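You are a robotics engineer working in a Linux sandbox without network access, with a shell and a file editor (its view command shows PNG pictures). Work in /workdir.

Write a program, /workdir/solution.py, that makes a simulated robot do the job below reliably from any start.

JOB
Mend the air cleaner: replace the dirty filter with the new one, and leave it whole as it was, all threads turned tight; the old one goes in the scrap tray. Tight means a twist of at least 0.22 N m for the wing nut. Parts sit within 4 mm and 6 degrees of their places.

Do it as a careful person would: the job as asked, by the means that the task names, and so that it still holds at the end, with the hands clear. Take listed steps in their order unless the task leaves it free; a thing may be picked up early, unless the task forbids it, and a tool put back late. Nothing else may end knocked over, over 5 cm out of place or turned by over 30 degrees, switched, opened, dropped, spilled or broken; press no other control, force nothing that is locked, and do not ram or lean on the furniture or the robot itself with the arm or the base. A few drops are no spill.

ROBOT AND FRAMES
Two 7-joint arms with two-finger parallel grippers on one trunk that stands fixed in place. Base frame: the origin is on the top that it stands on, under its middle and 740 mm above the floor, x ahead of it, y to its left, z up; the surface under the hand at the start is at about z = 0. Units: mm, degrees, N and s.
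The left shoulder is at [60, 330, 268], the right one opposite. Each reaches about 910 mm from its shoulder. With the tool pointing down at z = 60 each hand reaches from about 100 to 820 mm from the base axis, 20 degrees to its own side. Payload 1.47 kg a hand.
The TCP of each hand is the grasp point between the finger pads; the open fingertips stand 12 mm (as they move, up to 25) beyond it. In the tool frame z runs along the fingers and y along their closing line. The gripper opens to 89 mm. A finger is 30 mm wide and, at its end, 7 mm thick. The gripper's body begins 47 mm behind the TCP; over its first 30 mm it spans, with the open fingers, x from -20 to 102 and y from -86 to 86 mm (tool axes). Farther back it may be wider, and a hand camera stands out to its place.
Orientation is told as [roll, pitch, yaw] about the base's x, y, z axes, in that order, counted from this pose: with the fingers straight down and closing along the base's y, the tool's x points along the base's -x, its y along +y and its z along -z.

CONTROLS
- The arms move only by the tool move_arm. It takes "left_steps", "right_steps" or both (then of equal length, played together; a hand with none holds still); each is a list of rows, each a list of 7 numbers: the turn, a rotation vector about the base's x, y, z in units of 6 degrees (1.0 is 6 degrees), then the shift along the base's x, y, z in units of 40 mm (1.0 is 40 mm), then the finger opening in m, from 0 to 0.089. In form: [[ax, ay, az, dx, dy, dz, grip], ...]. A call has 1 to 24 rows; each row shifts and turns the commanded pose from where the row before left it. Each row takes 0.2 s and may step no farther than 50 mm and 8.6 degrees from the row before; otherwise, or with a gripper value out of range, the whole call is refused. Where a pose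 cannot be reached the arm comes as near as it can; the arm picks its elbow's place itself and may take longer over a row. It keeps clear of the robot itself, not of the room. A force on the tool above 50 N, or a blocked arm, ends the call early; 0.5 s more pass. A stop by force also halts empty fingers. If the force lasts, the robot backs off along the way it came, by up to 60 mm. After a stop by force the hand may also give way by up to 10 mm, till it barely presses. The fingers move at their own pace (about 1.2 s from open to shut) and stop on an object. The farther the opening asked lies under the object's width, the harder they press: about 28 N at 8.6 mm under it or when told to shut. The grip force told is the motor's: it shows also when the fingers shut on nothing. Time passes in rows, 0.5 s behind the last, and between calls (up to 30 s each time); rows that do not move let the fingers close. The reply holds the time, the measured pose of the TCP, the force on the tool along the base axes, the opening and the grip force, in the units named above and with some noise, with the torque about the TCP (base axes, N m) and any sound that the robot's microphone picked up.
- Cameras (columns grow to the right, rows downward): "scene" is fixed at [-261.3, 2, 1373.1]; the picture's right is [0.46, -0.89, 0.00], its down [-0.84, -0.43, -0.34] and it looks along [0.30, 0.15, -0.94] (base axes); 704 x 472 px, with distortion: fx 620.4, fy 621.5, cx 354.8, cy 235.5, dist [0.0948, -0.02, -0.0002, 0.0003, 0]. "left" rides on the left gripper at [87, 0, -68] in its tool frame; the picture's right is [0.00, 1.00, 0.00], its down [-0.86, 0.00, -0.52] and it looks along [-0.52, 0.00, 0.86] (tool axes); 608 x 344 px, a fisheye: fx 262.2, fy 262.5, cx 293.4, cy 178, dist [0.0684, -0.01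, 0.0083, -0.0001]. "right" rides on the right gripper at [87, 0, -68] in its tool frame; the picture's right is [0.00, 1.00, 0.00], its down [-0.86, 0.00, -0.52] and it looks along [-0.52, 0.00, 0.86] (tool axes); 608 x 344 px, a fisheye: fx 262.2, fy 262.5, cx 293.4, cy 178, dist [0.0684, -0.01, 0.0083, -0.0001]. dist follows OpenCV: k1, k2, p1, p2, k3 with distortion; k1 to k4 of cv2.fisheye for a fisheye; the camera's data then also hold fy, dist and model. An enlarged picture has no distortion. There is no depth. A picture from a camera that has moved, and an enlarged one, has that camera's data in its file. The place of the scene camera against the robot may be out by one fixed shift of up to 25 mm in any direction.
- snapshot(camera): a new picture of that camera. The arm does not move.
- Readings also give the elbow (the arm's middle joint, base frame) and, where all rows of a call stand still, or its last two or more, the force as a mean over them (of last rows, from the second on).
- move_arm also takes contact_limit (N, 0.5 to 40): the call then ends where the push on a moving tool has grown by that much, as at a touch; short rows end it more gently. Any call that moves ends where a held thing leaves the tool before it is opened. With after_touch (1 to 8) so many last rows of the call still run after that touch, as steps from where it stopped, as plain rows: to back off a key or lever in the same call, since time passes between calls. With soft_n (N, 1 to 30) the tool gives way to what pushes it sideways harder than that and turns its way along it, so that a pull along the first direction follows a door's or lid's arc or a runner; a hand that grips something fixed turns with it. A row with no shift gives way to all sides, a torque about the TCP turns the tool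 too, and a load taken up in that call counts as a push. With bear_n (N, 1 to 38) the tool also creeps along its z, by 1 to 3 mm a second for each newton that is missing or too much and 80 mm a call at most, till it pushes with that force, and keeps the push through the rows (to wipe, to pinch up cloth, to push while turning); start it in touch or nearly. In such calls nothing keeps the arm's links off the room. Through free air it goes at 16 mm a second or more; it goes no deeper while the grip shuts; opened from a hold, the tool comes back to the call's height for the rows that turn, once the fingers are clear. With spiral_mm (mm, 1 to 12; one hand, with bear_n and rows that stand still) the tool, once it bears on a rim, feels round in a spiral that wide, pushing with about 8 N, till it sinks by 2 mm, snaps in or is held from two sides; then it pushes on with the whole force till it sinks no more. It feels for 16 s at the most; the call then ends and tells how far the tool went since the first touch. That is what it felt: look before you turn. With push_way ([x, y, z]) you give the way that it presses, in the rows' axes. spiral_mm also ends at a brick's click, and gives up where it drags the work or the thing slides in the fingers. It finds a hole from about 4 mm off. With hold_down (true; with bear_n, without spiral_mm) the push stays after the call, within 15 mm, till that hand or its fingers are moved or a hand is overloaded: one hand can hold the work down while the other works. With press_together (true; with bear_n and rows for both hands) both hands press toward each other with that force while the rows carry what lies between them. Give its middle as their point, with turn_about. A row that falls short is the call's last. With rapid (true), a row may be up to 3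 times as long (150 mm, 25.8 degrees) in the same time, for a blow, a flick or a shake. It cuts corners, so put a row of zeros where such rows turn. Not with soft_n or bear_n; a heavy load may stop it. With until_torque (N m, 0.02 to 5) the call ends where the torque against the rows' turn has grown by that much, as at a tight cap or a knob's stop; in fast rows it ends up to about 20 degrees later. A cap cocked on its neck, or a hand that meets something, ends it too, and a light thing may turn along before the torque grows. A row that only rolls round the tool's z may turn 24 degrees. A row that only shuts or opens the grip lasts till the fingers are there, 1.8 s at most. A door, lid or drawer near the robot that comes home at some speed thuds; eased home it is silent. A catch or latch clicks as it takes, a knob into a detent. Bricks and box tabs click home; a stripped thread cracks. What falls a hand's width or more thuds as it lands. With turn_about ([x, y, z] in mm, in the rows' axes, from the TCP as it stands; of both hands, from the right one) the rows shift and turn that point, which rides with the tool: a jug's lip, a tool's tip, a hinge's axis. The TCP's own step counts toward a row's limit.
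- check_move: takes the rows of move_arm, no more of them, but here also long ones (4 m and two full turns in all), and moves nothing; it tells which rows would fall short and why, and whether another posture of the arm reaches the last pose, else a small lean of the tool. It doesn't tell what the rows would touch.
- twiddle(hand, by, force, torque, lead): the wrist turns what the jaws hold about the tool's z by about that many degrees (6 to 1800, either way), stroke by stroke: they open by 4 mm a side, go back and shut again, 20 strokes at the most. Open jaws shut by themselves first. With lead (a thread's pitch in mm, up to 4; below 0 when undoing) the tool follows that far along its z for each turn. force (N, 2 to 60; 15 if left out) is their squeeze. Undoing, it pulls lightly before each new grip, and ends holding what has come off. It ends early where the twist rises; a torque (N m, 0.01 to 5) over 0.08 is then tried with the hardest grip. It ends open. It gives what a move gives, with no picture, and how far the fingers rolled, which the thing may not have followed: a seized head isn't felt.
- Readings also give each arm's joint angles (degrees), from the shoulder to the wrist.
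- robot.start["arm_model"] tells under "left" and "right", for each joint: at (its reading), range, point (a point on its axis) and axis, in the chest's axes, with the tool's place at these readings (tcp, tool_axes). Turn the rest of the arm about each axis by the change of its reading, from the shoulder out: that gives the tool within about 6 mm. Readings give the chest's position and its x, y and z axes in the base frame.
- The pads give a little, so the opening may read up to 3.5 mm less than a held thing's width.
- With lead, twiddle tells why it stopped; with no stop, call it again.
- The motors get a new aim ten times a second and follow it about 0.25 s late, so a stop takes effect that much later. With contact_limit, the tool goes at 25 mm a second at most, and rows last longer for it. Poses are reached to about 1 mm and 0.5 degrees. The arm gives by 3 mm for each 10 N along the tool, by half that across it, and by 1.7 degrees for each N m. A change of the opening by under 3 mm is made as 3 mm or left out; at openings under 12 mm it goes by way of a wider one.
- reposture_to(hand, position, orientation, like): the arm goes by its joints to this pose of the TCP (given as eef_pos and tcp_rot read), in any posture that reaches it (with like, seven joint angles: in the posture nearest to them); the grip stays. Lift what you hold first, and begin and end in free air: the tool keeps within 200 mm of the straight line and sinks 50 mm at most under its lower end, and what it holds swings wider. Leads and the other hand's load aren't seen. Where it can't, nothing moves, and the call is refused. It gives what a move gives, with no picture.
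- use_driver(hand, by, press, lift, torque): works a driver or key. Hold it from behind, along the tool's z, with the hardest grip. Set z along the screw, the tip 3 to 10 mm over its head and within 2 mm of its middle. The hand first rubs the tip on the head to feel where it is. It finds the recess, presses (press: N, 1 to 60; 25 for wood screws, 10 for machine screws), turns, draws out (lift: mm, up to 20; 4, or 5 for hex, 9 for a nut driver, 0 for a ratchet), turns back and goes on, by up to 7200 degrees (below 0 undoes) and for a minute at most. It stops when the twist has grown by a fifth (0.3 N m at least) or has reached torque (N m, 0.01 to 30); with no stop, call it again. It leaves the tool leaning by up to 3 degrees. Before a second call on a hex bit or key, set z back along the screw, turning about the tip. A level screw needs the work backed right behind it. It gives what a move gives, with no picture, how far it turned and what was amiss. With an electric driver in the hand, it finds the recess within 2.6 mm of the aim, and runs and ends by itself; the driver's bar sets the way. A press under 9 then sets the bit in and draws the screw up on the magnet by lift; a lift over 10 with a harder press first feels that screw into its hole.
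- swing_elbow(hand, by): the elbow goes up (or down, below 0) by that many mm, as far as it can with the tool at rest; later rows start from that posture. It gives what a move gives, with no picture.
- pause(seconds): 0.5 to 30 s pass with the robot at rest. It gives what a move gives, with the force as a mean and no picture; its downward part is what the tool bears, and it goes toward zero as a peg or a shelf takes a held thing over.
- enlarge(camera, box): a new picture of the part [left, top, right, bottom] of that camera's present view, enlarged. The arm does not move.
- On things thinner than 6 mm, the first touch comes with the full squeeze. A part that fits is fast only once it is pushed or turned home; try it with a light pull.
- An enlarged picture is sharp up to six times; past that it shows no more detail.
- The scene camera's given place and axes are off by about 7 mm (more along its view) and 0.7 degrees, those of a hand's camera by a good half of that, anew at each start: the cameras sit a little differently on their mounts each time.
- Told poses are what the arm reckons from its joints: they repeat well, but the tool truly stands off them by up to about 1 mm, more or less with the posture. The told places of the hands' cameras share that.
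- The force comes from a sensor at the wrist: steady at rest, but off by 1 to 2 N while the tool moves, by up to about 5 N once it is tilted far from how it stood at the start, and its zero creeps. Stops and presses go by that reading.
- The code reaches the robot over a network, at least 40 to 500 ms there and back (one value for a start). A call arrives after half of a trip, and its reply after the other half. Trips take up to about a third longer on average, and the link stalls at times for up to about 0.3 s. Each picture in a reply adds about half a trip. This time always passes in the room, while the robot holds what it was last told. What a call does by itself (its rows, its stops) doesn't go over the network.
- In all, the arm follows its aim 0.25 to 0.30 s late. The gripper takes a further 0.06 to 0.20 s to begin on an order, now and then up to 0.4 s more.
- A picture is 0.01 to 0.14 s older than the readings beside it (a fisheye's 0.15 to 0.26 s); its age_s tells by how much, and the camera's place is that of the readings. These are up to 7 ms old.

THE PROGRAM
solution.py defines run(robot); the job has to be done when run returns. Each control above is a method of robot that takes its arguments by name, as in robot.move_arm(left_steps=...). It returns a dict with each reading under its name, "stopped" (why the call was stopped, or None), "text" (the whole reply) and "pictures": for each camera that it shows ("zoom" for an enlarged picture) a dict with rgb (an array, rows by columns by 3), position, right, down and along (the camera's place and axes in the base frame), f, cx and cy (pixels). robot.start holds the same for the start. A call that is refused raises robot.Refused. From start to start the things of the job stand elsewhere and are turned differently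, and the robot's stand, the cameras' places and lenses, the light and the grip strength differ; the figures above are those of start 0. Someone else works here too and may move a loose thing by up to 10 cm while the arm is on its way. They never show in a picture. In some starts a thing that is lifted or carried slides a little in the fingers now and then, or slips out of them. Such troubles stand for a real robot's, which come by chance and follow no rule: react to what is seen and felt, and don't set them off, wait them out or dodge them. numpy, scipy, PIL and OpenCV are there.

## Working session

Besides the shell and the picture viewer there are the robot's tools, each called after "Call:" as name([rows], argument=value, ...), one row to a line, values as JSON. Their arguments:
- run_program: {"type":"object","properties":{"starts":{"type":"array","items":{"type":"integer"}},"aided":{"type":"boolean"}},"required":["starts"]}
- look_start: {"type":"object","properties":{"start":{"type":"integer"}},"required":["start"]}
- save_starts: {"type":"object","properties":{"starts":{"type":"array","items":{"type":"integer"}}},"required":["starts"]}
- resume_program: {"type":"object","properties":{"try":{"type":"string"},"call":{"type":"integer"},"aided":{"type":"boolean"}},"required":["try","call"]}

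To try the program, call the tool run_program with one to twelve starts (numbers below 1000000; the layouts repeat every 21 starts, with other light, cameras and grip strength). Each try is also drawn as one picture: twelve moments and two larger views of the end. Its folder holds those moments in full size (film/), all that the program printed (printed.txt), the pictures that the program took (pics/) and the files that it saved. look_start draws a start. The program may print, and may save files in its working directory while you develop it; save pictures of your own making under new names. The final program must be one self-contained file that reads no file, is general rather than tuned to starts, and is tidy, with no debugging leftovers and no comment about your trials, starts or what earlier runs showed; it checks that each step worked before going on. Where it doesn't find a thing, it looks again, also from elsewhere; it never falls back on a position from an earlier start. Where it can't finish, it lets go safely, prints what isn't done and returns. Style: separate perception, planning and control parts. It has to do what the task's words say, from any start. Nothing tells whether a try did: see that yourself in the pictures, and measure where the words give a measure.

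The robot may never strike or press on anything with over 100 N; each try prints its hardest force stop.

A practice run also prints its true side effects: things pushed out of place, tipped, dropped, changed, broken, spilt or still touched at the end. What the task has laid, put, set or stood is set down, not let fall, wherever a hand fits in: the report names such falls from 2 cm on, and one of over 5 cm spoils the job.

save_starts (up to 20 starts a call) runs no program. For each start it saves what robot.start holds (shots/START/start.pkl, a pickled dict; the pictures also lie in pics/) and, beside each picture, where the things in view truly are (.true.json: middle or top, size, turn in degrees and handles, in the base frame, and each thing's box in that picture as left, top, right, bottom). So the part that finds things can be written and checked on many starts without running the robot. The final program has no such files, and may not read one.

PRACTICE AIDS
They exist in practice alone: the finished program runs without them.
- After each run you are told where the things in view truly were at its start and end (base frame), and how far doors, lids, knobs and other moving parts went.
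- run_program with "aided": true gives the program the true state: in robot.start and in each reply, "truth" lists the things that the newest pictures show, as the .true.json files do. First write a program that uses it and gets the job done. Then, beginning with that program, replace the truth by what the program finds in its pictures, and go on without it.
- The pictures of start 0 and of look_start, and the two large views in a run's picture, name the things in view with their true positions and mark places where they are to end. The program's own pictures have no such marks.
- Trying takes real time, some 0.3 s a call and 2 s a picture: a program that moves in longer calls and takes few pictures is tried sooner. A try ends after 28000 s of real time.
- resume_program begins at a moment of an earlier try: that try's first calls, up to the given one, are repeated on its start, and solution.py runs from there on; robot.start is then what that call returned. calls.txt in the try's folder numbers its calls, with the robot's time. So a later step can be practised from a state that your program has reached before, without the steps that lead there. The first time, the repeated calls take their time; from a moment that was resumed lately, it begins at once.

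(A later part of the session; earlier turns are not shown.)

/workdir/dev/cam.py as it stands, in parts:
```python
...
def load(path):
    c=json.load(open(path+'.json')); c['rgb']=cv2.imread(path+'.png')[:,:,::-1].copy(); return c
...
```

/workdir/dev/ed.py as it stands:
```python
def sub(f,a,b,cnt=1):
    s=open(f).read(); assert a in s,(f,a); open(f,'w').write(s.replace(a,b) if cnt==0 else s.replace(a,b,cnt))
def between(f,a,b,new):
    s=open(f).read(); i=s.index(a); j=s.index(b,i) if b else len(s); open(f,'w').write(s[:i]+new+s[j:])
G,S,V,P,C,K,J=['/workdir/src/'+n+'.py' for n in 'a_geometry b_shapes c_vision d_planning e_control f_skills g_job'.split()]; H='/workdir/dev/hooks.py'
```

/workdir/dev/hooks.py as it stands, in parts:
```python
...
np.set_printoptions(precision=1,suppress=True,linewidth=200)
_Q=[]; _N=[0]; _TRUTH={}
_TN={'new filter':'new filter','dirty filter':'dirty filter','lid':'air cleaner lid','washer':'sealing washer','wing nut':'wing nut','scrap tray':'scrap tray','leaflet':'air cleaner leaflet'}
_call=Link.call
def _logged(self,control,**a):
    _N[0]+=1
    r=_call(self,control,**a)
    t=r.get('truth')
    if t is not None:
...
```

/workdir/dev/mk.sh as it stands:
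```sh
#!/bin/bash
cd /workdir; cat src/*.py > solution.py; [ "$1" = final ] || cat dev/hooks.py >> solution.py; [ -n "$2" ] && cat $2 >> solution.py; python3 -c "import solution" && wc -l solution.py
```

```bash
cd /workdir; f() { grep -v "aim-pose" runs/$1/printed.txt | grep -B$3 -A$4 "$2" | sed -E 's/ q\[[^]]*\]//; s/\([0-9.]+s\)//; s/  +/ /g' | cut -c1-230; echo; }; f 023_start1 "trying again" 9 8; f 023_start4 "trying again" 14 8; f 023_start5 "trying again" 8 8
```

```text
Done: see that the new filter is seated.
 #327 r 24 p[449.3, -260.5, 137.4] r[-0.1, 0.1, -83.4] F[0.2, 0.6, 0.0] T-0.01 g35.0 
 #328 r 1 p[449.4, -260.4, 137.6] r[-0.1, 0.1, -83.4] F[0.1, 0.8, -0.1] T-0.01 g61.9 
 @330 examine lid: [ 450.1 -259.7 0.2] tilt 0.0 yaw -76 q 0.84 TRUE [451.0, -259.0, 16.0] z[0.0, 31.0] tilt 0 yaw -161.0
 #331 r 5 p[449.5, -260.0, 62.7] r[-0.1, -0.1, -85.7] F[-0.2, 0.5, -0.1] T0.01 g61.9 
 #332 r 9 {'contact_limit': 4} p[449.5, -259.8, 42.4] r[0.0, -0.1, -85.7] F[0.0, 0.4, 0.1] T0.01 g61.9 
 #333 r 1 p[449.5, -259.6, 42.3] r[0.0, -0.1, -85.7] F[0.0, 0.5, 0.1] T0.01 g0.0 
 #334 r 1 p[449.6, -259.6, 42.3] r[0.0, -0.1, -85.7] F[0.0, 0.4, 0.0] T0.01 g61.9 
 #335 r 3 p[449.6, -260.0, 77.4] r[0.0, 0.0, -85.7] F[-0.2, 0.3, -0.3] T0.01 g61.9 
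 the fingers did not shut on the lid as they should; trying again
 #336 r 3 p[449.7, -259.8, 77.2] r[0.0, -0.1, -85.7] F[-0.4, 0.2, -0.1] T0.0 g61.9 
 #337 r 2 p[449.3, -260.1, 97.6] r[0.1, -0.1, -85.7] F[-0.2, 0.7, 0.2] T0.0 g61.9 
 #338 r 1 p[449.6, -259.6, 137.0] r[0.1, 0.0, -85.7] F[-0.1, 0.3, 0.2] T0.0 g61.9 
 @340 examine lid: [ 464.3 -246.4 -0.3] tilt 0.0 yaw -76 q 0.09 TRUE [537.0, -285.0, 16.0] z[0.0, 31.0] tilt 0 yaw -161.0
 #341 r 4 p[450.2, -259.7, 229.7] r[-0.1, 0.2, -89.7] F[0.0, 0.2, -0.2] T0.0 g61.9 
 @343 sweep lid: [ 534.9 -285. -0. ] tilt 0.0 yaw -0 q 0.78 / [ 550.7 -270.4 0. ] tilt 0.0 yaw -8 q 0.34 TRUE [537.0, -285.0, 16.0] z[0.0, 31.0] tilt 0 yaw -161.0
 #344 r 6 p[534.5, -285.2, 136.8] r[-0.1, 0.1, -90.1] F[0.0, 0.4, 0.3] T0.01 g61.9 
 @346 examine lid: [ 536. -285.9 0.4] tilt 0.0 yaw -2 q 0.84 TRUE [537.0, -285.0, 16.0] z[0.0, 31.0] tilt 0 yaw -161.0

 #181 r 3 p[300.3, 170.2, 76.0] r[-0.1, -0.1, -20.6] F[0.0, 0.3, -0.4] T0.01 g58.4 
 @183 examine wing nut: [299.2 169.7 0.5] tilt 0.0 yaw -110 q 0.75 TRUE [299.0, 169.0, 12.0] z[0.0, 24.0] tilt 0 yaw 70.0
Done: take off the wing nut.
 #184 r 7 p[157.0, 170.2, 156.3] r[-0.2, -0.2, -10.0] F[0.2, 0.1, -0.5] T0.0 g58.4 
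 #185 r 1 p[157.2, 170.1, 156.5] r[-0.3, -0.1, -10.0] F[0.1, 0.1, -0.1] T0.0 g42.4 
 @187 examine washer: [156.4 170.6 87.5] tilt 0.0 yaw 1 q 0.72 TRUE [157.0, 170.0, 91.0] z[86.0, 95.0] tilt 0 yaw -89.0
 #188 r 2 p[157.3, 170.3, 127.7] r[-0.4, -0.1, -8.8] F[-0.3, 0.2, -0.3] T0.02 g42.4 
 #189 r 6 {'contact_limit': 4} p[157.1, 170.1, 113.7] r[-0.4, -0.1, -8.9] F[-0.2, 0.0, -0.4] T0.02 g42.4 
 #190 r 1 p[157.0, 170.2, 114.1] r[-0.4, -0.1, -8.9] F[-0.3, -0.2, 0.3] T0.02 g26.0 
 #191 r 8 {'contact_limit': 12} p[156.8, 170.2, 142.9] r[-0.4, -0.1, -8.9] F[0.0, 0.1, -0.3] T0.01 g26.0 
 #192 r 16 p[300.0, 59.1, 62.0] r[-0.4, -0.4, -60.2] F[-0.3, -0.1, -0.7] T0.02 g26.0 
 @194 examine_held washer: [300.3 60.2 34.6] tilt 0.0 yaw -52 q 0.64 TRUE [300.0, 60.0, 39.0] z[34.0, 43.0] tilt 0 yaw -141.0
 #195 r 2 p[299.1, 59.1, 40.4] r[-0.4, -0.4, -60.1] F[-0.5, 0.3, -0.4] T0.03 g24.8 
 #196 r 1 p[299.5, 59.8, 40.0] r[-0.4, -0.4, -60.1] F[0.2, 0.3, 0.0] T0.01 g0.0 stopped in row 1 (right hand): the held thing left the tool; the commanded pose is now the measured one
 the washer left the fingers; trying again
 #197 r 3 p[299.4, 59.6, 40.1] r[-0.4, -0.4, -60.1] F[-0.2, 0.4, -0.3] T0.02 g0.0 
 #198 r 2 p[299.4, 59.5, 59.2] r[-0.4, -0.4, -60.1] F[-0.6, 0.0, -0.7] T-0.01 g0.0 
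 #199 r 3 p[299.9, 60.6, 70.8] r[-0.2, 0.1, -60.1] F[-0.1, 0.3, -0.5] T0.01 g0.0 
 #200 r 1 p[299.9, 60.1, 70.5] r[-0.2, 0.1, -60.1] F[0.1, 0.1, -0.7] T0.02 g42.0 
 @202 examine washer: [298.9 59. 1.2] tilt 0.0 yaw 6 q 0.77 TRUE [299.0, 58.0, 5.0] z[0.0, 9.0] tilt 0 yaw -146.0
Done: take off the washer.
 #203 r 12 p[156.9, 169.7, 192.2] r[0.0, -0.2, -89.8] F[0.1, 0.4, -0.6] T0.0 g42.0 
 #204 r 1 p[157.2, 169.8, 192.3] r[0.0, -0.1, -89.8] F[0.0, 0.1, -0.8] T0.01 g62.0 

Done: find the new filter.
 #288 l 3 p[284.0, 498.1, 131.2] r[-0.1, 0.2, -40.0] F[-0.3, -0.2, 0.8] T0.0 g34.8 
 @290 examine new filter: [246.9 454.7 0.2] tilt 0.0 yaw 4 q 0.71 TRUE [247.0, 454.0, 25.0] z[0.0, 50.0] tilt 0 yaw 68.0
 #291 l 4 p[288.9, 493.8, 81.9] r[-0.1, 0.2, -46.3] F[0.3, 0.0, 1.0] T0.01 g34.8 
 #292 l 12 {'contact_limit': 4} p[288.6, 494.0, 54.0] r[0.1, 0.1, -46.3] F[-0.1, -0.2, 0.5] T0.01 g34.8 
 #293 l 1 p[288.7, 494.1, 54.9] r[0.1, 0.1, -46.3] F[0.1, 0.4, 1.2] T0.03 g24.0 
 #294 l 3 {'contact_limit': 12} p[288.3, 494.0, 64.7] r[0.2, 0.1, -46.3] F[-0.3, 0.0, -0.5] T0.0 g24.0 
 #295 l 24 p[326.7, 320.1, 112.4] r[0.2, 0.2, -87.5] F[-0.2, 0.3, -0.1] T0.0 g0.0 stopped in row 14 (left hand): the held thing left the tool; the commanded pose is now the measured one
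 the new filter left the fingers; trying again
 #296 l 3 p[326.9, 320.2, 112.4] r[0.2, 0.1, -87.4] F[0.0, 0.0, 0.4] T0.0 g0.0 
 #297 l 2 p[326.9, 320.1, 132.6] r[0.2, 0.1, -87.4] F[0.4, -0.1, 0.6] T0.0 g0.0 
 #298 l 1 p[326.8, 317.7, 131.1] r[-0.1, 0.0, -89.9] F[-0.2, 0.1, 0.8] T0.0 g0.0 
 #299 l 1 p[326.7, 317.7, 131.0] r[-0.1, 0.1, -90.0] F[0.1, 0.1, 0.8] T-0.01 g34.8 
 @301 examine new filter: [266.9 335.3 0.2] tilt 0.0 yaw -6 q 0.75 TRUE [266.0, 335.0, 25.0] z[0.0, 50.0] tilt 0 yaw 32.0
 #302 l 2 p[324.0, 338.8, 131.2] r[-0.1, 0.0, -86.1] F[-0.3, -0.1, 0.9] T0.0 g34.8 
 @304 examine new filter: [266.6 335.4 0.4] tilt 0.0 yaw -6 q 0.71 TRUE [266.0, 335.0, 25.0] z[0.0, 50.0] tilt 0 yaw 32.0
 #305 l 4 p[323.8, 338.7, 82.7] r[-0.1, 0.1, -86.1] F[0.0, -0.2, 0.8] T0.0 g34.8 
```

View /workdir/runs/023_start5/film.png

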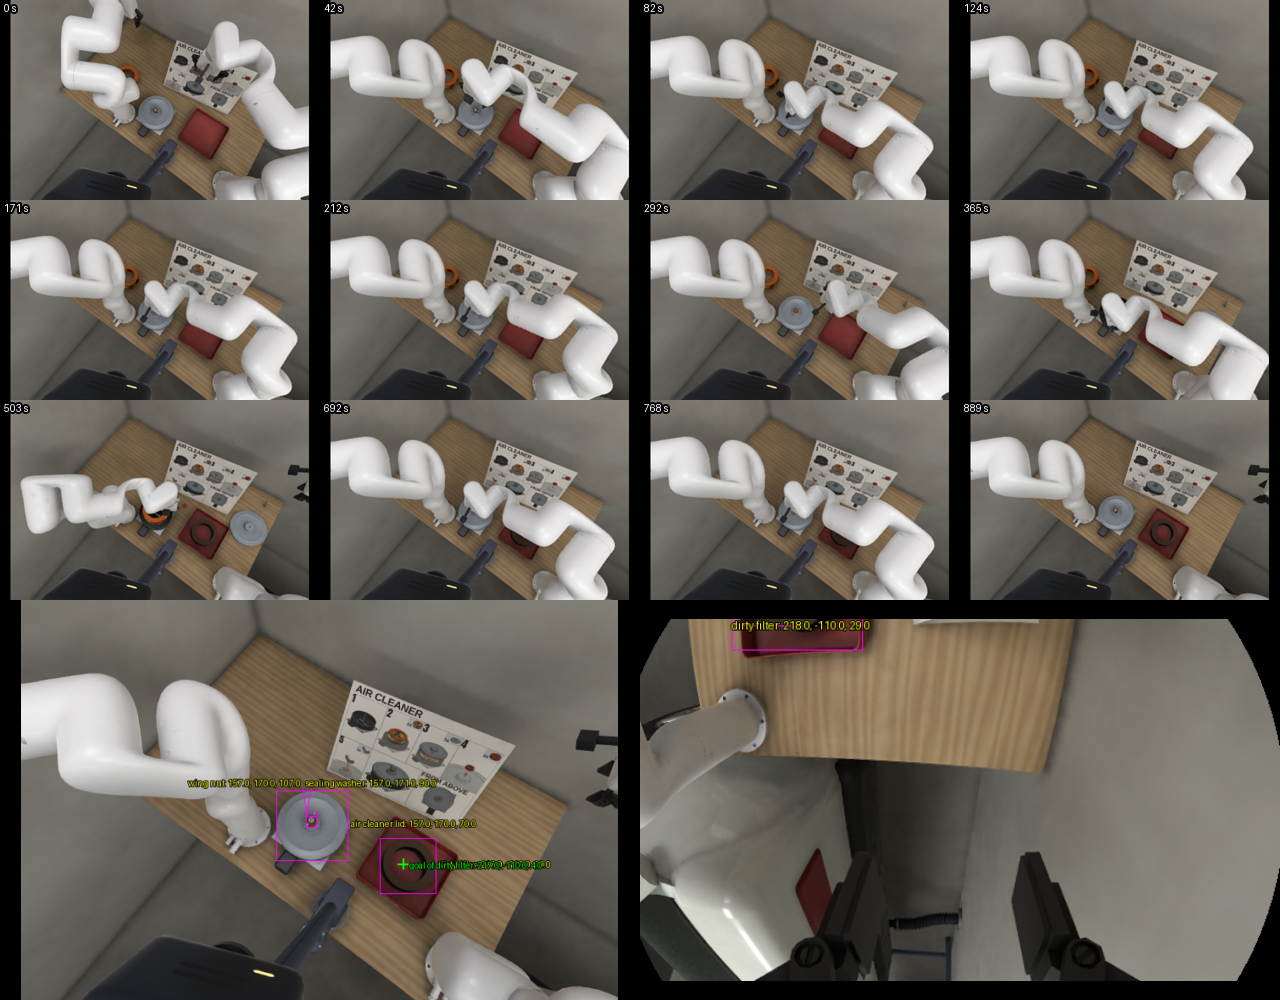

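```bash
cd /workdir; cat > /tmp/e.py <<'E'
exec(open('/workdir/dev/ed.py').read())
sub(H,"_Q=[]; _N=[0]; _TRUTH={}","""_Q=[]; _N=[0]; _TRUTH={}
import builtins as _b
def print(*a):
    s=' '.join(map(str,a))
    with open('log.txt','a') as f: f.write(s+'\\n')
    if s.startswith('Stopped') or 'trying again' in s: _b.print(s[:110])""")
E
python3 /tmp/e.py; dev/mk.sh
cat > dev/lg.sh <<'E'
#!/bin/bash
# lg.sh RUN_START pattern before after
grep -v "aim-pose" /workdir/runs/$1/log.txt | grep -B${3:-0} -A${4:-0} -E "$2" | sed -E 's/ q\[[^]]*\]//; s/\([0-9.]+s\)//; s/  +/ /g; s/the commanded pose is now the measured one//; s/contact_limit/cl/; s/examine/ex/' | cut -c1-${5:-200}
E
chmod +x dev/lg.sh
```

```text
1455 solution.py
```

Call:
run_program(starts=[7,8,9,10,11,12,13,14,15,16,17,18], aided=true)

```text
start 7: the program ran to its end; ended at 894 s after 541 calls; force stops 0; side effects: none; picture: runs/024_start7/film.png
truly, at the start (base frame, mm): new filter middle [172.0, 553.0, 25.0], turned -50.0 degrees; air cleaner lid middle [157.0, 170.0, 71.0], turned -90.0 degrees; sealing washer middle [157.0, 170.0, 91.0], turned -90.0 degrees; wing nut middle [157.0, 170.0, 107.0], turned -90.0 degrees; cleaner scrap top [217.0, -110.0, 4.0], turned -90.0 degrees; air cleaner leaflet middle [505.0, 228.0, 133.0], turned -88.0 degrees; scrap tray middle [217.0, -110.0, 20.0], turned -90.0 degrees
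truly, at the end (base frame, mm): new filter middle [156.0, 170.0, 40.0], turned -176.0 degrees; air cleaner lid middle [157.0, 169.0, 70.0], turned -163.0 degrees; sealing washer middle [157.0, 171.0, 90.0], turned -112.0 degrees; wing nut middle [157.0, 170.0, 107.0], turned -19.0 degrees; dirty filter middle [218.0, -111.0, 29.0], turned -174.0 degrees; cleaner scrap top [217.0, -110.0, 4.0], turned -90.0 degrees

start 8: the program ran to its end; ended at 903 s after 524 calls; force stops 0; side effects: none; picture: runs/024_start8/film.png
truly, at the start (base frame, mm): new filter middle [253.0, 545.0, 25.0], turned -73.0 degrees; air cleaner lid middle [157.0, 170.0, 71.0], turned -90.0 degrees; sealing washer middle [157.0, 170.0, 91.0], turned -90.0 degrees; wing nut middle [157.0, 170.0, 107.0], turned -90.0 degrees; cleaner scrap top [217.0, -110.0, 4.0], turned -90.0 degrees; air cleaner leaflet middle [492.0, 261.0, 133.0], turned -89.0 degrees; scrap tray middle [217.0, -110.0, 20.0], turned -90.0 degrees
truly, at the end (base frame, mm): new filter middle [157.0, 169.0, 40.0], turned 169.0 degrees; air cleaner lid middle [158.0, 171.0, 70.0], turned 180.0 degrees; sealing washer middle [157.0, 171.0, 90.0], turned -90.0 degrees; wing nut middle [157.0, 170.0, 107.0], turned 173.0 degrees; dirty filter middle [218.0, -109.0, 29.0], turned 94.0 degrees; cleaner scrap top [217.0, -110.0, 4.0], turned -90.0 degrees

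start 9: the program ran to its end; ended at 990 s after 518 calls; force stops 0; side effects: none; picture: runs/024_start9/film.png
truly, at the start (base frame, mm): new filter middle [286.0, 376.0, 25.0], turned -78.0 degrees; air cleaner lid middle [157.0, 170.0, 71.0], turned -90.0 degrees; sealing washer middle [157.0, 170.0, 91.0], turned -90.0 degrees; wing nut middle [157.0, 170.0, 107.0], turned -90.0 degrees; cleaner scrap top [217.0, -110.0, 4.0], turned -90.0 degrees; air cleaner leaflet middle [509.0, 134.0, 133.0], turned -96.0 degrees; scrap tray middle [217.0, -110.0, 20.0], turned -90.0 degrees
truly, at the end (base frame, mm): new filter middle [158.0, 171.0, 40.0], turned -157.0 degrees; air cleaner lid middle [157.0, 170.0, 70.0], turned -162.0 degrees; sealing washer middle [157.0, 171.0, 90.0], turned -106.0 degrees; wing nut middle [157.0, 170.0, 107.0], turned 180.0 degrees; dirty filter middle [218.0, -109.0, 29.0], turned -164.0 degrees; cleaner scrap top [217.0, -110.0, 4.0], turned -90.0 degrees

start 10: the program ran to its end; ended at 886 s after 517 calls; force stops 0; side effects: none; picture: runs/024_start10/film.png
truly, at the start (base frame, mm): new filter middle [264.0, 474.0, 25.0], turned -156.0 degrees; air cleaner lid middle [157.0, 170.0, 71.0], turned -90.0 degrees; sealing washer middle [157.0, 170.0, 91.0], turned -90.0 degrees; wing nut middle [157.0, 170.0, 107.0], turned -90.0 degrees; cleaner scrap top [217.0, -110.0, 4.0], turned -90.0 degrees; air cleaner leaflet middle [504.0, 115.0, 133.0], turned -93.0 degrees; scrap tray middle [217.0, -110.0, 20.0], turned -90.0 degrees
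truly, at the end (base frame, mm): new filter middle [157.0, 170.0, 40.0], turned 98.0 degrees; air cleaner lid middle [157.0, 170.0, 70.0], turned 179.0 degrees; sealing washer middle [158.0, 170.0, 90.0], turned -9.0 degrees; wing nut middle [157.0, 170.0, 107.0], turned -13.0 degrees; dirty filter middle [218.0, -109.0, 29.0], turned -175.0 degrees; cleaner scrap top [217.0, -110.0, 4.0], turned -90.0 degrees

start 11: the program ran to its end; ended at 1017 s after 535 calls; force stops 0; side effects: none; picture: runs/024_start11/film.png
truly, at the start (base frame, mm): new filter middle [209.0, 403.0, 25.0], turned -17.0 degrees; air cleaner lid middle [157.0, 170.0, 71.0], turned -90.0 degrees; sealing washer middle [157.0, 170.0, 91.0], turned -90.0 degrees; wing nut middle [157.0, 170.0, 107.0], turned -90.0 degrees; cleaner scrap top [217.0, -110.0, 4.0], turned -90.0 degrees; air cleaner leaflet middle [478.0, 272.0, 133.0], turned -102.0 degrees; scrap tray middle [217.0, -110.0, 20.0], turned -90.0 degrees
truly, at the end (base frame, mm): new filter middle [158.0, 169.0, 40.0], turned -108.0 degrees; air cleaner lid middle [156.0, 170.0, 70.0], turned -167.0 degrees; sealing washer middle [157.0, 170.0, 90.0], turned -85.0 degrees; wing nut middle [157.0, 170.0, 107.0], turned -177.0 degrees; dirty filter middle [217.0, -110.0, 29.0], turned -135.0 degrees; cleaner scrap top [217.0, -110.0, 4.0], turned -90.0 degrees

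start 12: the program ran to its end; ended at 949 s after 530 calls; force stops 0; side effects: none; picture: runs/024_start12/film.png
truly, at the start (base frame, mm): new filter middle [228.0, 408.0, 25.0], turned 133.0 degrees; air cleaner lid middle [157.0, 170.0, 71.0], turned -90.0 degrees; sealing washer middle [157.0, 170.0, 91.0], turned -90.0 degrees; wing nut middle [157.0, 170.0, 107.0], turned -90.0 degrees; cleaner scrap top [217.0, -110.0, 4.0], turned -90.0 degrees; air cleaner leaflet middle [517.0, 91.0, 133.0], turned -88.0 degrees; scrap tray middle [217.0, -110.0, 20.0], turned -90.0 degrees
truly, at the end (base frame, mm): new filter middle [157.0, 171.0, 40.0], turned 52.0 degrees; air cleaner lid middle [157.0, 171.0, 70.0], turned -163.0 degrees; sealing washer middle [157.0, 170.0, 90.0], turned -128.0 degrees; wing nut middle [157.0, 170.0, 107.0], turned 11.0 degrees; dirty filter middle [218.0, -110.0, 29.0], turned -173.0 degrees; cleaner scrap top [217.0, -110.0, 4.0], turned -90.0 degrees

start 13: the program ran to its end; ended at 335 s after 188 calls; force stops 0; side effects: none; picture: runs/024_start13/film.png
truly, at the start (base frame, mm): new filter middle [230.0, 465.0, 25.0], turned -79.0 degrees; air cleaner lid middle [157.0, 170.0, 71.0], turned -90.0 degrees; sealing washer middle [157.0, 170.0, 91.0], turned -90.0 degrees; wing nut middle [157.0, 170.0, 107.0], turned -90.0 degrees; cleaner scrap top [217.0, -110.0, 4.0], turned -90.0 degrees; air cleaner leaflet middle [464.0, 257.0, 133.0], turned -100.0 degrees; scrap tray middle [217.0, -110.0, 20.0], turned -90.0 degrees
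truly, at the end (base frame, mm): new filter middle [230.0, 465.0, 25.0], turned -79.0 degrees; air cleaner lid middle [157.0, 170.0, 71.0], turned -90.0 degrees; sealing washer middle [157.0, 170.0, 91.0], turned -89.0 degrees; wing nut middle [295.0, 54.0, 12.0], turned -114.0 degrees; cleaner scrap top [217.0, -110.0, 4.0], turned -90.0 degrees; air cleaner leaflet middle [464.0, 257.0, 133.0], turned -100.0 degrees; scrap tray middle [217.0, -110.0, 20.0], turned -90.0 degrees
  the wing nut left the fingers; trying again
  there is no room for the right hand; trying again
  there is no room for the right hand; trying again
  there is no room for the right hand; trying again
  there is no room for the right hand; trying again
  there is no room for the right hand; trying again
  there is no room for the right hand; trying again
  there is no room for the right hand; trying again
Stopped, because there is no room for the right hand. Not done: take off the wing nut; take off the washer; ta

start 14: the program ran to its end; ended at 1084 s after 535 calls; force stops 0; side effects: none; picture: runs/024_start14/film.png
truly, at the start (base frame, mm): new filter middle [202.0, 429.0, 25.0], turned 6.0 degrees; air cleaner lid middle [157.0, 170.0, 71.0], turned -90.0 degrees; sealing washer middle [157.0, 170.0, 91.0], turned -90.0 degrees; wing nut middle [157.0, 170.0, 107.0], turned -90.0 degrees; cleaner scrap top [217.0, -110.0, 4.0], turned -90.0 degrees; air cleaner leaflet middle [457.0, 212.0, 133.0], turned -94.0 degrees; scrap tray middle [217.0, -110.0, 20.0], turned -90.0 degrees
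truly, at the end (base frame, mm): new filter middle [157.0, 169.0, 40.0], turned -92.0 degrees; air cleaner lid middle [157.0, 171.0, 70.0], turned -171.0 degrees; sealing washer middle [157.0, 171.0, 90.0], turned -94.0 degrees; wing nut middle [157.0, 170.0, 107.0], turned 164.0 degrees; dirty filter middle [218.0, -110.0, 29.0], turned -173.0 degrees; cleaner scrap top [217.0, -110.0, 4.0], turned -90.0 degrees

start 15: the program ran to its end; ended at 904 s after 540 calls; force stops 0; side effects: none; picture: runs/024_start15/film.png
truly, at the start (base frame, mm): new filter middle [240.0, 544.0, 25.0], turned -96.0 degrees; air cleaner lid middle [157.0, 170.0, 71.0], turned -90.0 degrees; sealing washer middle [157.0, 170.0, 91.0], turned -90.0 degrees; wing nut middle [157.0, 170.0, 107.0], turned -90.0 degrees; cleaner scrap top [217.0, -110.0, 4.0], turned -90.0 degrees; air cleaner leaflet middle [527.0, 140.0, 133.0], turned -91.0 degrees; scrap tray middle [217.0, -110.0, 20.0], turned -90.0 degrees
truly, at the end (base frame, mm): new filter middle [156.0, 170.0, 40.0], turned 143.0 degrees; air cleaner lid middle [157.0, 170.0, 70.0], turned -136.0 degrees; sealing washer middle [157.0, 171.0, 90.0], turned -135.0 degrees; wing nut middle [157.0, 170.0, 107.0], turned 175.0 degrees; dirty filter middle [219.0, -109.0, 29.0], turned 108.0 degrees; cleaner scrap top [217.0, -110.0, 4.0], turned -90.0 degrees

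start 16: the program ran to its end; ended at 979 s after 524 calls; force stops 0; side effects: none; picture: runs/024_start16/film.png
truly, at the start (base frame, mm): new filter middle [251.0, 397.0, 25.0], turned -163.0 degrees; air cleaner lid middle [157.0, 170.0, 71.0], turned -90.0 degrees; sealing washer middle [157.0, 170.0, 91.0], turned -90.0 degrees; wing nut middle [157.0, 170.0, 107.0], turned -90.0 degrees; cleaner scrap top [217.0, -110.0, 4.0], turned -90.0 degrees; air cleaner leaflet middle [484.0, 178.0, 133.0], turned -92.0 degrees; scrap tray middle [217.0, -110.0, 20.0], turned -90.0 degrees
truly, at the end (base frame, mm): new filter middle [157.0, 169.0, 40.0], turned 118.0 degrees; air cleaner lid middle [157.0, 170.0, 70.0], turned -167.0 degrees; sealing washer middle [157.0, 171.0, 90.0], turned -96.0 degrees; wing nut middle [157.0, 170.0, 107.0], turned -22.0 degrees; dirty filter middle [217.0, -110.0, 29.0], turned -167.0 degrees; cleaner scrap top [217.0, -110.0, 4.0], turned -90.0 degrees

start 17: the program ran to its end; ended at 873 s after 518 calls; force stops 0; side effects: none; picture: runs/024_start17/film.png
truly, at the start (base frame, mm): new filter middle [237.0, 494.0, 25.0], turned -151.0 degrees; air cleaner lid middle [157.0, 170.0, 71.0], turned -90.0 degrees; sealing washer middle [157.0, 170.0, 91.0], turned -90.0 degrees; wing nut middle [157.0, 170.0, 107.0], turned -90.0 degrees; cleaner scrap top [217.0, -110.0, 4.0], turned -90.0 degrees; air cleaner leaflet middle [462.0, 61.0, 133.0], turned -89.0 degrees; scrap tray middle [217.0, -110.0, 20.0], turned -90.0 degrees
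truly, at the end (base frame, mm): new filter middle [157.0, 170.0, 40.0], turned 95.0 degrees; air cleaner lid middle [158.0, 170.0, 70.0], turned -87.0 degrees; sealing washer middle [157.0, 171.0, 90.0], turned -105.0 degrees; wing nut middle [157.0, 170.0, 107.0], turned -1.0 degrees; dirty filter middle [218.0, -110.0, 29.0], turned -175.0 degrees; cleaner scrap top [217.0, -110.0, 4.0], turned -90.0 degrees

start 18: the program ran to its end; ended at 1093 s after 528 calls; force stops 0; side effects: none; picture: runs/024_start18/film.png
truly, at the start (base frame, mm): new filter middle [218.0, 493.0, 25.0], turned -34.0 degrees; air cleaner lid middle [157.0, 170.0, 71.0], turned -90.0 degrees; sealing washer middle [157.0, 170.0, 91.0], turned -90.0 degrees; wing nut middle [157.0, 170.0, 107.0], turned -90.0 degrees; cleaner scrap top [217.0, -110.0, 4.0], turned -90.0 degrees; air cleaner leaflet middle [515.0, 191.0, 133.0], turned -93.0 degrees; scrap tray middle [217.0, -110.0, 20.0], turned -90.0 degrees
truly, at the end (base frame, mm): new filter middle [158.0, 170.0, 40.0], turned -158.0 degrees; air cleaner lid middle [158.0, 170.0, 70.0], turned -149.0 degrees; sealing washer middle [157.0, 169.0, 90.0], turned -110.0 degrees; wing nut middle [157.0, 170.0, 107.0], turned -1.0 degrees; dirty filter middle [217.0, -110.0, 29.0], turned -165.0 degrees; cleaner scrap top [217.0, -110.0, 4.0], turned -90.0 degrees
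```

```bash
cd /workdir; dev/lg.sh 024_start13 "left the fingers" 4 12; for s in 7 8 9 10 11 12 14 15 16 17 18; do echo "== $s $(grep -c sweep runs/024_start$s/log.txt) $(grep -c spiral runs/024_start$s/log.txt) $(grep takes runs/024_start$s/log.txt) $(grep parking runs/024_start$s/log.txt | cut -c1-140)"; done; python3 dev/m.py runs/024_start13 $(ls runs/024_start13/pics/*.png | tail -4 | xargs -n1 basename | cut -d_ -f1) c=4
```

```text
 #162 r 3 p[156.9, 169.9, 131.3] r[0.5, -0.1, -1.0] F[2.6, 2.4, -0.8] T-0.01 g45.6 
 #163 r 1 p[157.0, 169.9, 130.0] r[0.4, -0.1, -1.0] F[2.4, 1.5, 2.1] T-0.01 g45.6 
 #164 r 4 {'cl': 12} p[155.6, 170.3, 141.7] r[0.4, 0.0, -1.0] F[-0.4, 0.3, -0.1] T-0.01 g45.6 
 #165 r 24 p[311.9, 33.1, 82.2] r[0.3, 0.3, -25.7] F[-0.7, 0.1, 0.2] T-0.02 g17.6 stopped in row 18 (right hand): the held thing left the tool; 
 the wing nut left the fingers; trying again
 #166 r 3 p[311.8, 33.2, 82.2] r[0.2, 0.2, -25.6] F[-0.4, 0.1, 0.0] T-0.01 g0.0 
 #167 r 2 p[311.4, 33.0, 102.1] r[0.3, 0.2, -25.6] F[-0.1, -0.1, 0.2] T-0.01 g0.0 
 #168 r 12 p[310.9, 33.6, 75.8] r[0.0, 0.0, -89.9] F[-0.4, 0.4, 0.1] T-0.01 g0.0 
 #169 r 1 p[309.8, 33.0, 75.1] r[0.0, 0.0, -89.8] F[-0.4, 0.4, 0.1] T-0.02 g58.0 
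 @171 ex wing nut: [300.4 44.4 -2.5] tilt 0.0 yaw 88 q 0.27 TRUE [295.0, 54.0, 12.0] z[0.0, 24.0] tilt 0 yaw -114.0
 #172 r 4 p[310.5, 33.0, 230.2] r[0.1, 0.1, -89.8] F[-0.2, 0.1, -0.2] T-0.02 g58.0 
 @174 sweep wing nut: [317.7 -83.8 -0. ] tilt 0.0 yaw 90 q 0.63 / [317.6 -54.7 -0. ] tilt 0.0 yaw 90 q 0.61 TRUE [295.0, 54.0, 12.0] z[0.0, 24.0] tilt 0 yaw -114.0
 there is no room for the right hand; trying again
 #175 r 3 p[310.4, 33.1, 230.0] r[0.0, 0.0, -89.8] F[-0.4, 0.1, 0.2] T-0.02 g58.0 
 #176 r 2 p[310.3, 32.8, 250.0] r[0.1, 0.0, -89.8] F[-0.3, 0.2, -0.3] T-0.01 g58.0 
 there is no room for the right hand; trying again
 #177 r 3 p[310.2, 32.9, 249.7] r[0.0, 0.0, -89.8] F[-0.5, 0.3, -0.1] T-0.01 g58.0 
== 7 0 0   the wing nut takes 0.62 N m    far corner [620. 720.] parking {'lid': [480.0, -140.0], 'wing nut': [310.0, 170.0], 'washer': [300.0, 60.0]}
== 8 0 0   the wing nut takes 0.50 N m    far corner [620. 720.] parking {'lid': [480.0, -110.0], 'wing nut': [310.0, 170.0], 'washer': [300.0, 60.0]}
== 9 0 0   the wing nut takes 0.50 N m    far corner [620. 720.] parking {'lid': [480.0, -230.0], 'wing nut': [310.0, 170.0], 'washer': [300.0, 60.0]}
== 10 0 0   the wing nut takes 0.61 N m    far corner [630. 720.] parking {'lid': [470.0, -250.0], 'wing nut': [310.0, 170.0], 'washer': [300.0, 60.0]}
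== 11 0 0   the wing nut takes 0.57 N m    far corner [620. 720.] parking {'lid': [480.0, -110.0], 'wing nut': [380.0, -260.0], 'washer': [300.0, 190.0]}
== 12 0 0   the wing nut takes 0.46 N m    far corner [620. 720.] parking {'lid': [450.0, -270.0], 'wing nut': [310.0, 170.0], 'washer': [300.0, 60.0]}
== 14 0 0   the wing nut takes 0.71 N m    far corner [620. 730.] parking {'lid': [480.0, -160.0], 'wing nut': [350.0, -290.0], 'washer': [440.0, -330.0]}
== 15 0 0   the wing nut takes 0.57 N m    far corner [620. 720.] parking {'lid': [480.0, -230.0], 'wing nut': [310.0, 170.0], 'washer': [300.0, 60.0]}
== 16 0 0   the wing nut takes 0.54 N m    far corner [620. 720.] parking {'lid': [480.0, -190.0], 'wing nut': [310.0, 170.0], 'washer': [310.0, 70.0]}
== 17 0 0   the wing nut takes 0.51 N m    far corner [620. 730.] parking {'lid': [410.0, -290.0], 'wing nut': [300.0, 170.0], 'washer': [300.0, 60.0]}
== 18 0 0   the wing nut takes 0.48 N m    far corner [620. 720.] parking {'lid': [480.0, -180.0], 'wing nut': [310.0, 170.0], 'washer': [300.0, 60.0]}
runs/024_start13 4
```

View /workdir/dev/v.png

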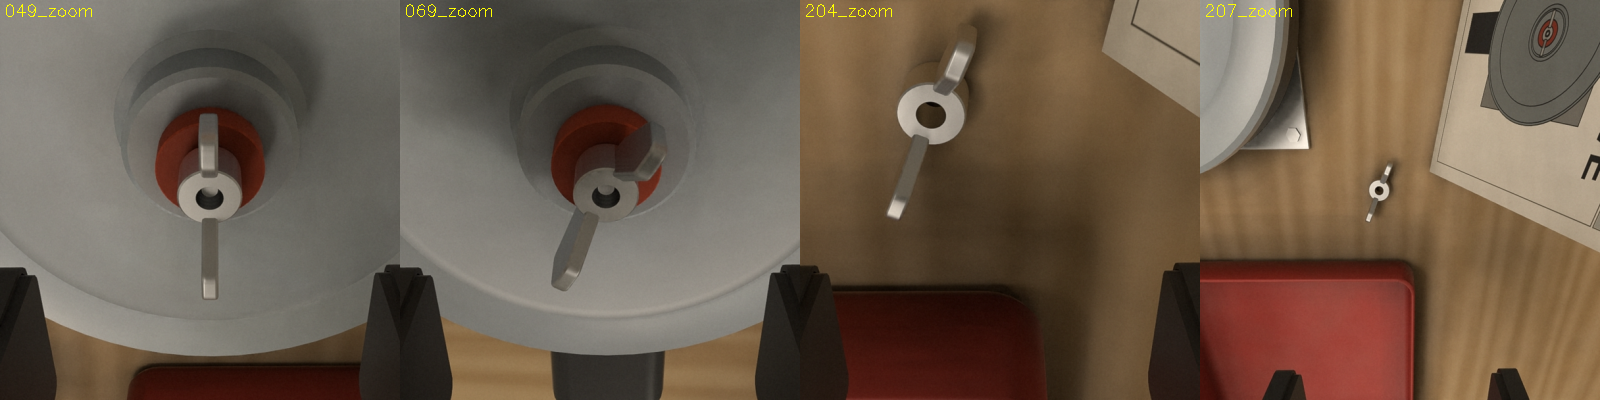

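```bash
cd /workdir; python3 -c "
import json
t=json.load(open('shots/0/pics/000_scene.true.json'))
t=t['things'] if isinstance(t,dict) else t
for x in t[:4]: print(x)
"; cat dev/x1.py | head -30; python3 - <<'E'
import pickle
s=pickle.load(open('/workdir/shots/0/start.pkl','rb'))
print(s['arm_model']['right']['range'])
E
```

```text
{'name': 'new filter', 'centre': [114.0, 497.0, 25.0], 'size': [138.0, 138.0, 50.0], 'yaw': -4.0, 'tilt': 0, 'foot_top_z': [0.0, 50.0], 'box': [201, 173, 217, 224]}
{'name': 'air cleaner lid', 'centre': [157.0, 170.0, 71.0], 'size': [199.0, 199.0, 31.0], 'yaw': -90.0, 'tilt': 0, 'foot_top_z': [55.0, 86.0], 'box': [332, 195, 410, 265]}
{'name': 'sealing washer', 'centre': [157.0, 170.0, 91.0], 'size': [26.0, 26.0, 9.0], 'yaw': -90.0, 'tilt': 0, 'foot_top_z': [86.0, 95.0], 'box': [360, 225, 372, 239]}
{'name': 'wing nut', 'centre': [157.0, 170.0, 107.0], 'size': [46.0, 14.0, 24.0], 'yaw': -90.0, 'tilt': 0, 'foot_top_z': [95.0, 119.0], 'box': [356, 223, 376, 235]}
def run(robot):
    class Rb:
        start=dict(robot.start); Refused=robot.Refused
    last=robot.start
    for g in (0.0345,0.030,0.040):
        robot.move_arm(right_steps=[[0,0,0,0,0,8/40,g]]+[[0,0,0,0,0,0,g]]*2)
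        r0=robot.pause(seconds=1)
        robot.move_arm(right_steps=[[0,0,0,0,0,-1.5/40,g]]*12,contact_limit=3)
        robot.move_arm(right_steps=[[0,0,0,0,0,-2/40,g]])
        r=robot.pause(seconds=1)
        F=np.subtract(r['right_contact_force'],r0['right_contact_force']); T=np.subtract(r['right_wrist_torque'],r0['right_wrist_torque'])
        print(g,r['right_eef_pos'],F,T.round(2).tolist(),'arm',(np.cross(F,T)/(F@F)*1000))
        robot.move_arm(right_steps=[[0,0,0,0,0,2/40,g]])
    robot.snapshot(camera='right')
[[-175.0, 175.0], [-116.0, 118.0], [-175.0, 175.0], [-3.0, 181.0], [-175.0, 175.0], [-95.0, 178.0], [-175.0, 175.0]]
```

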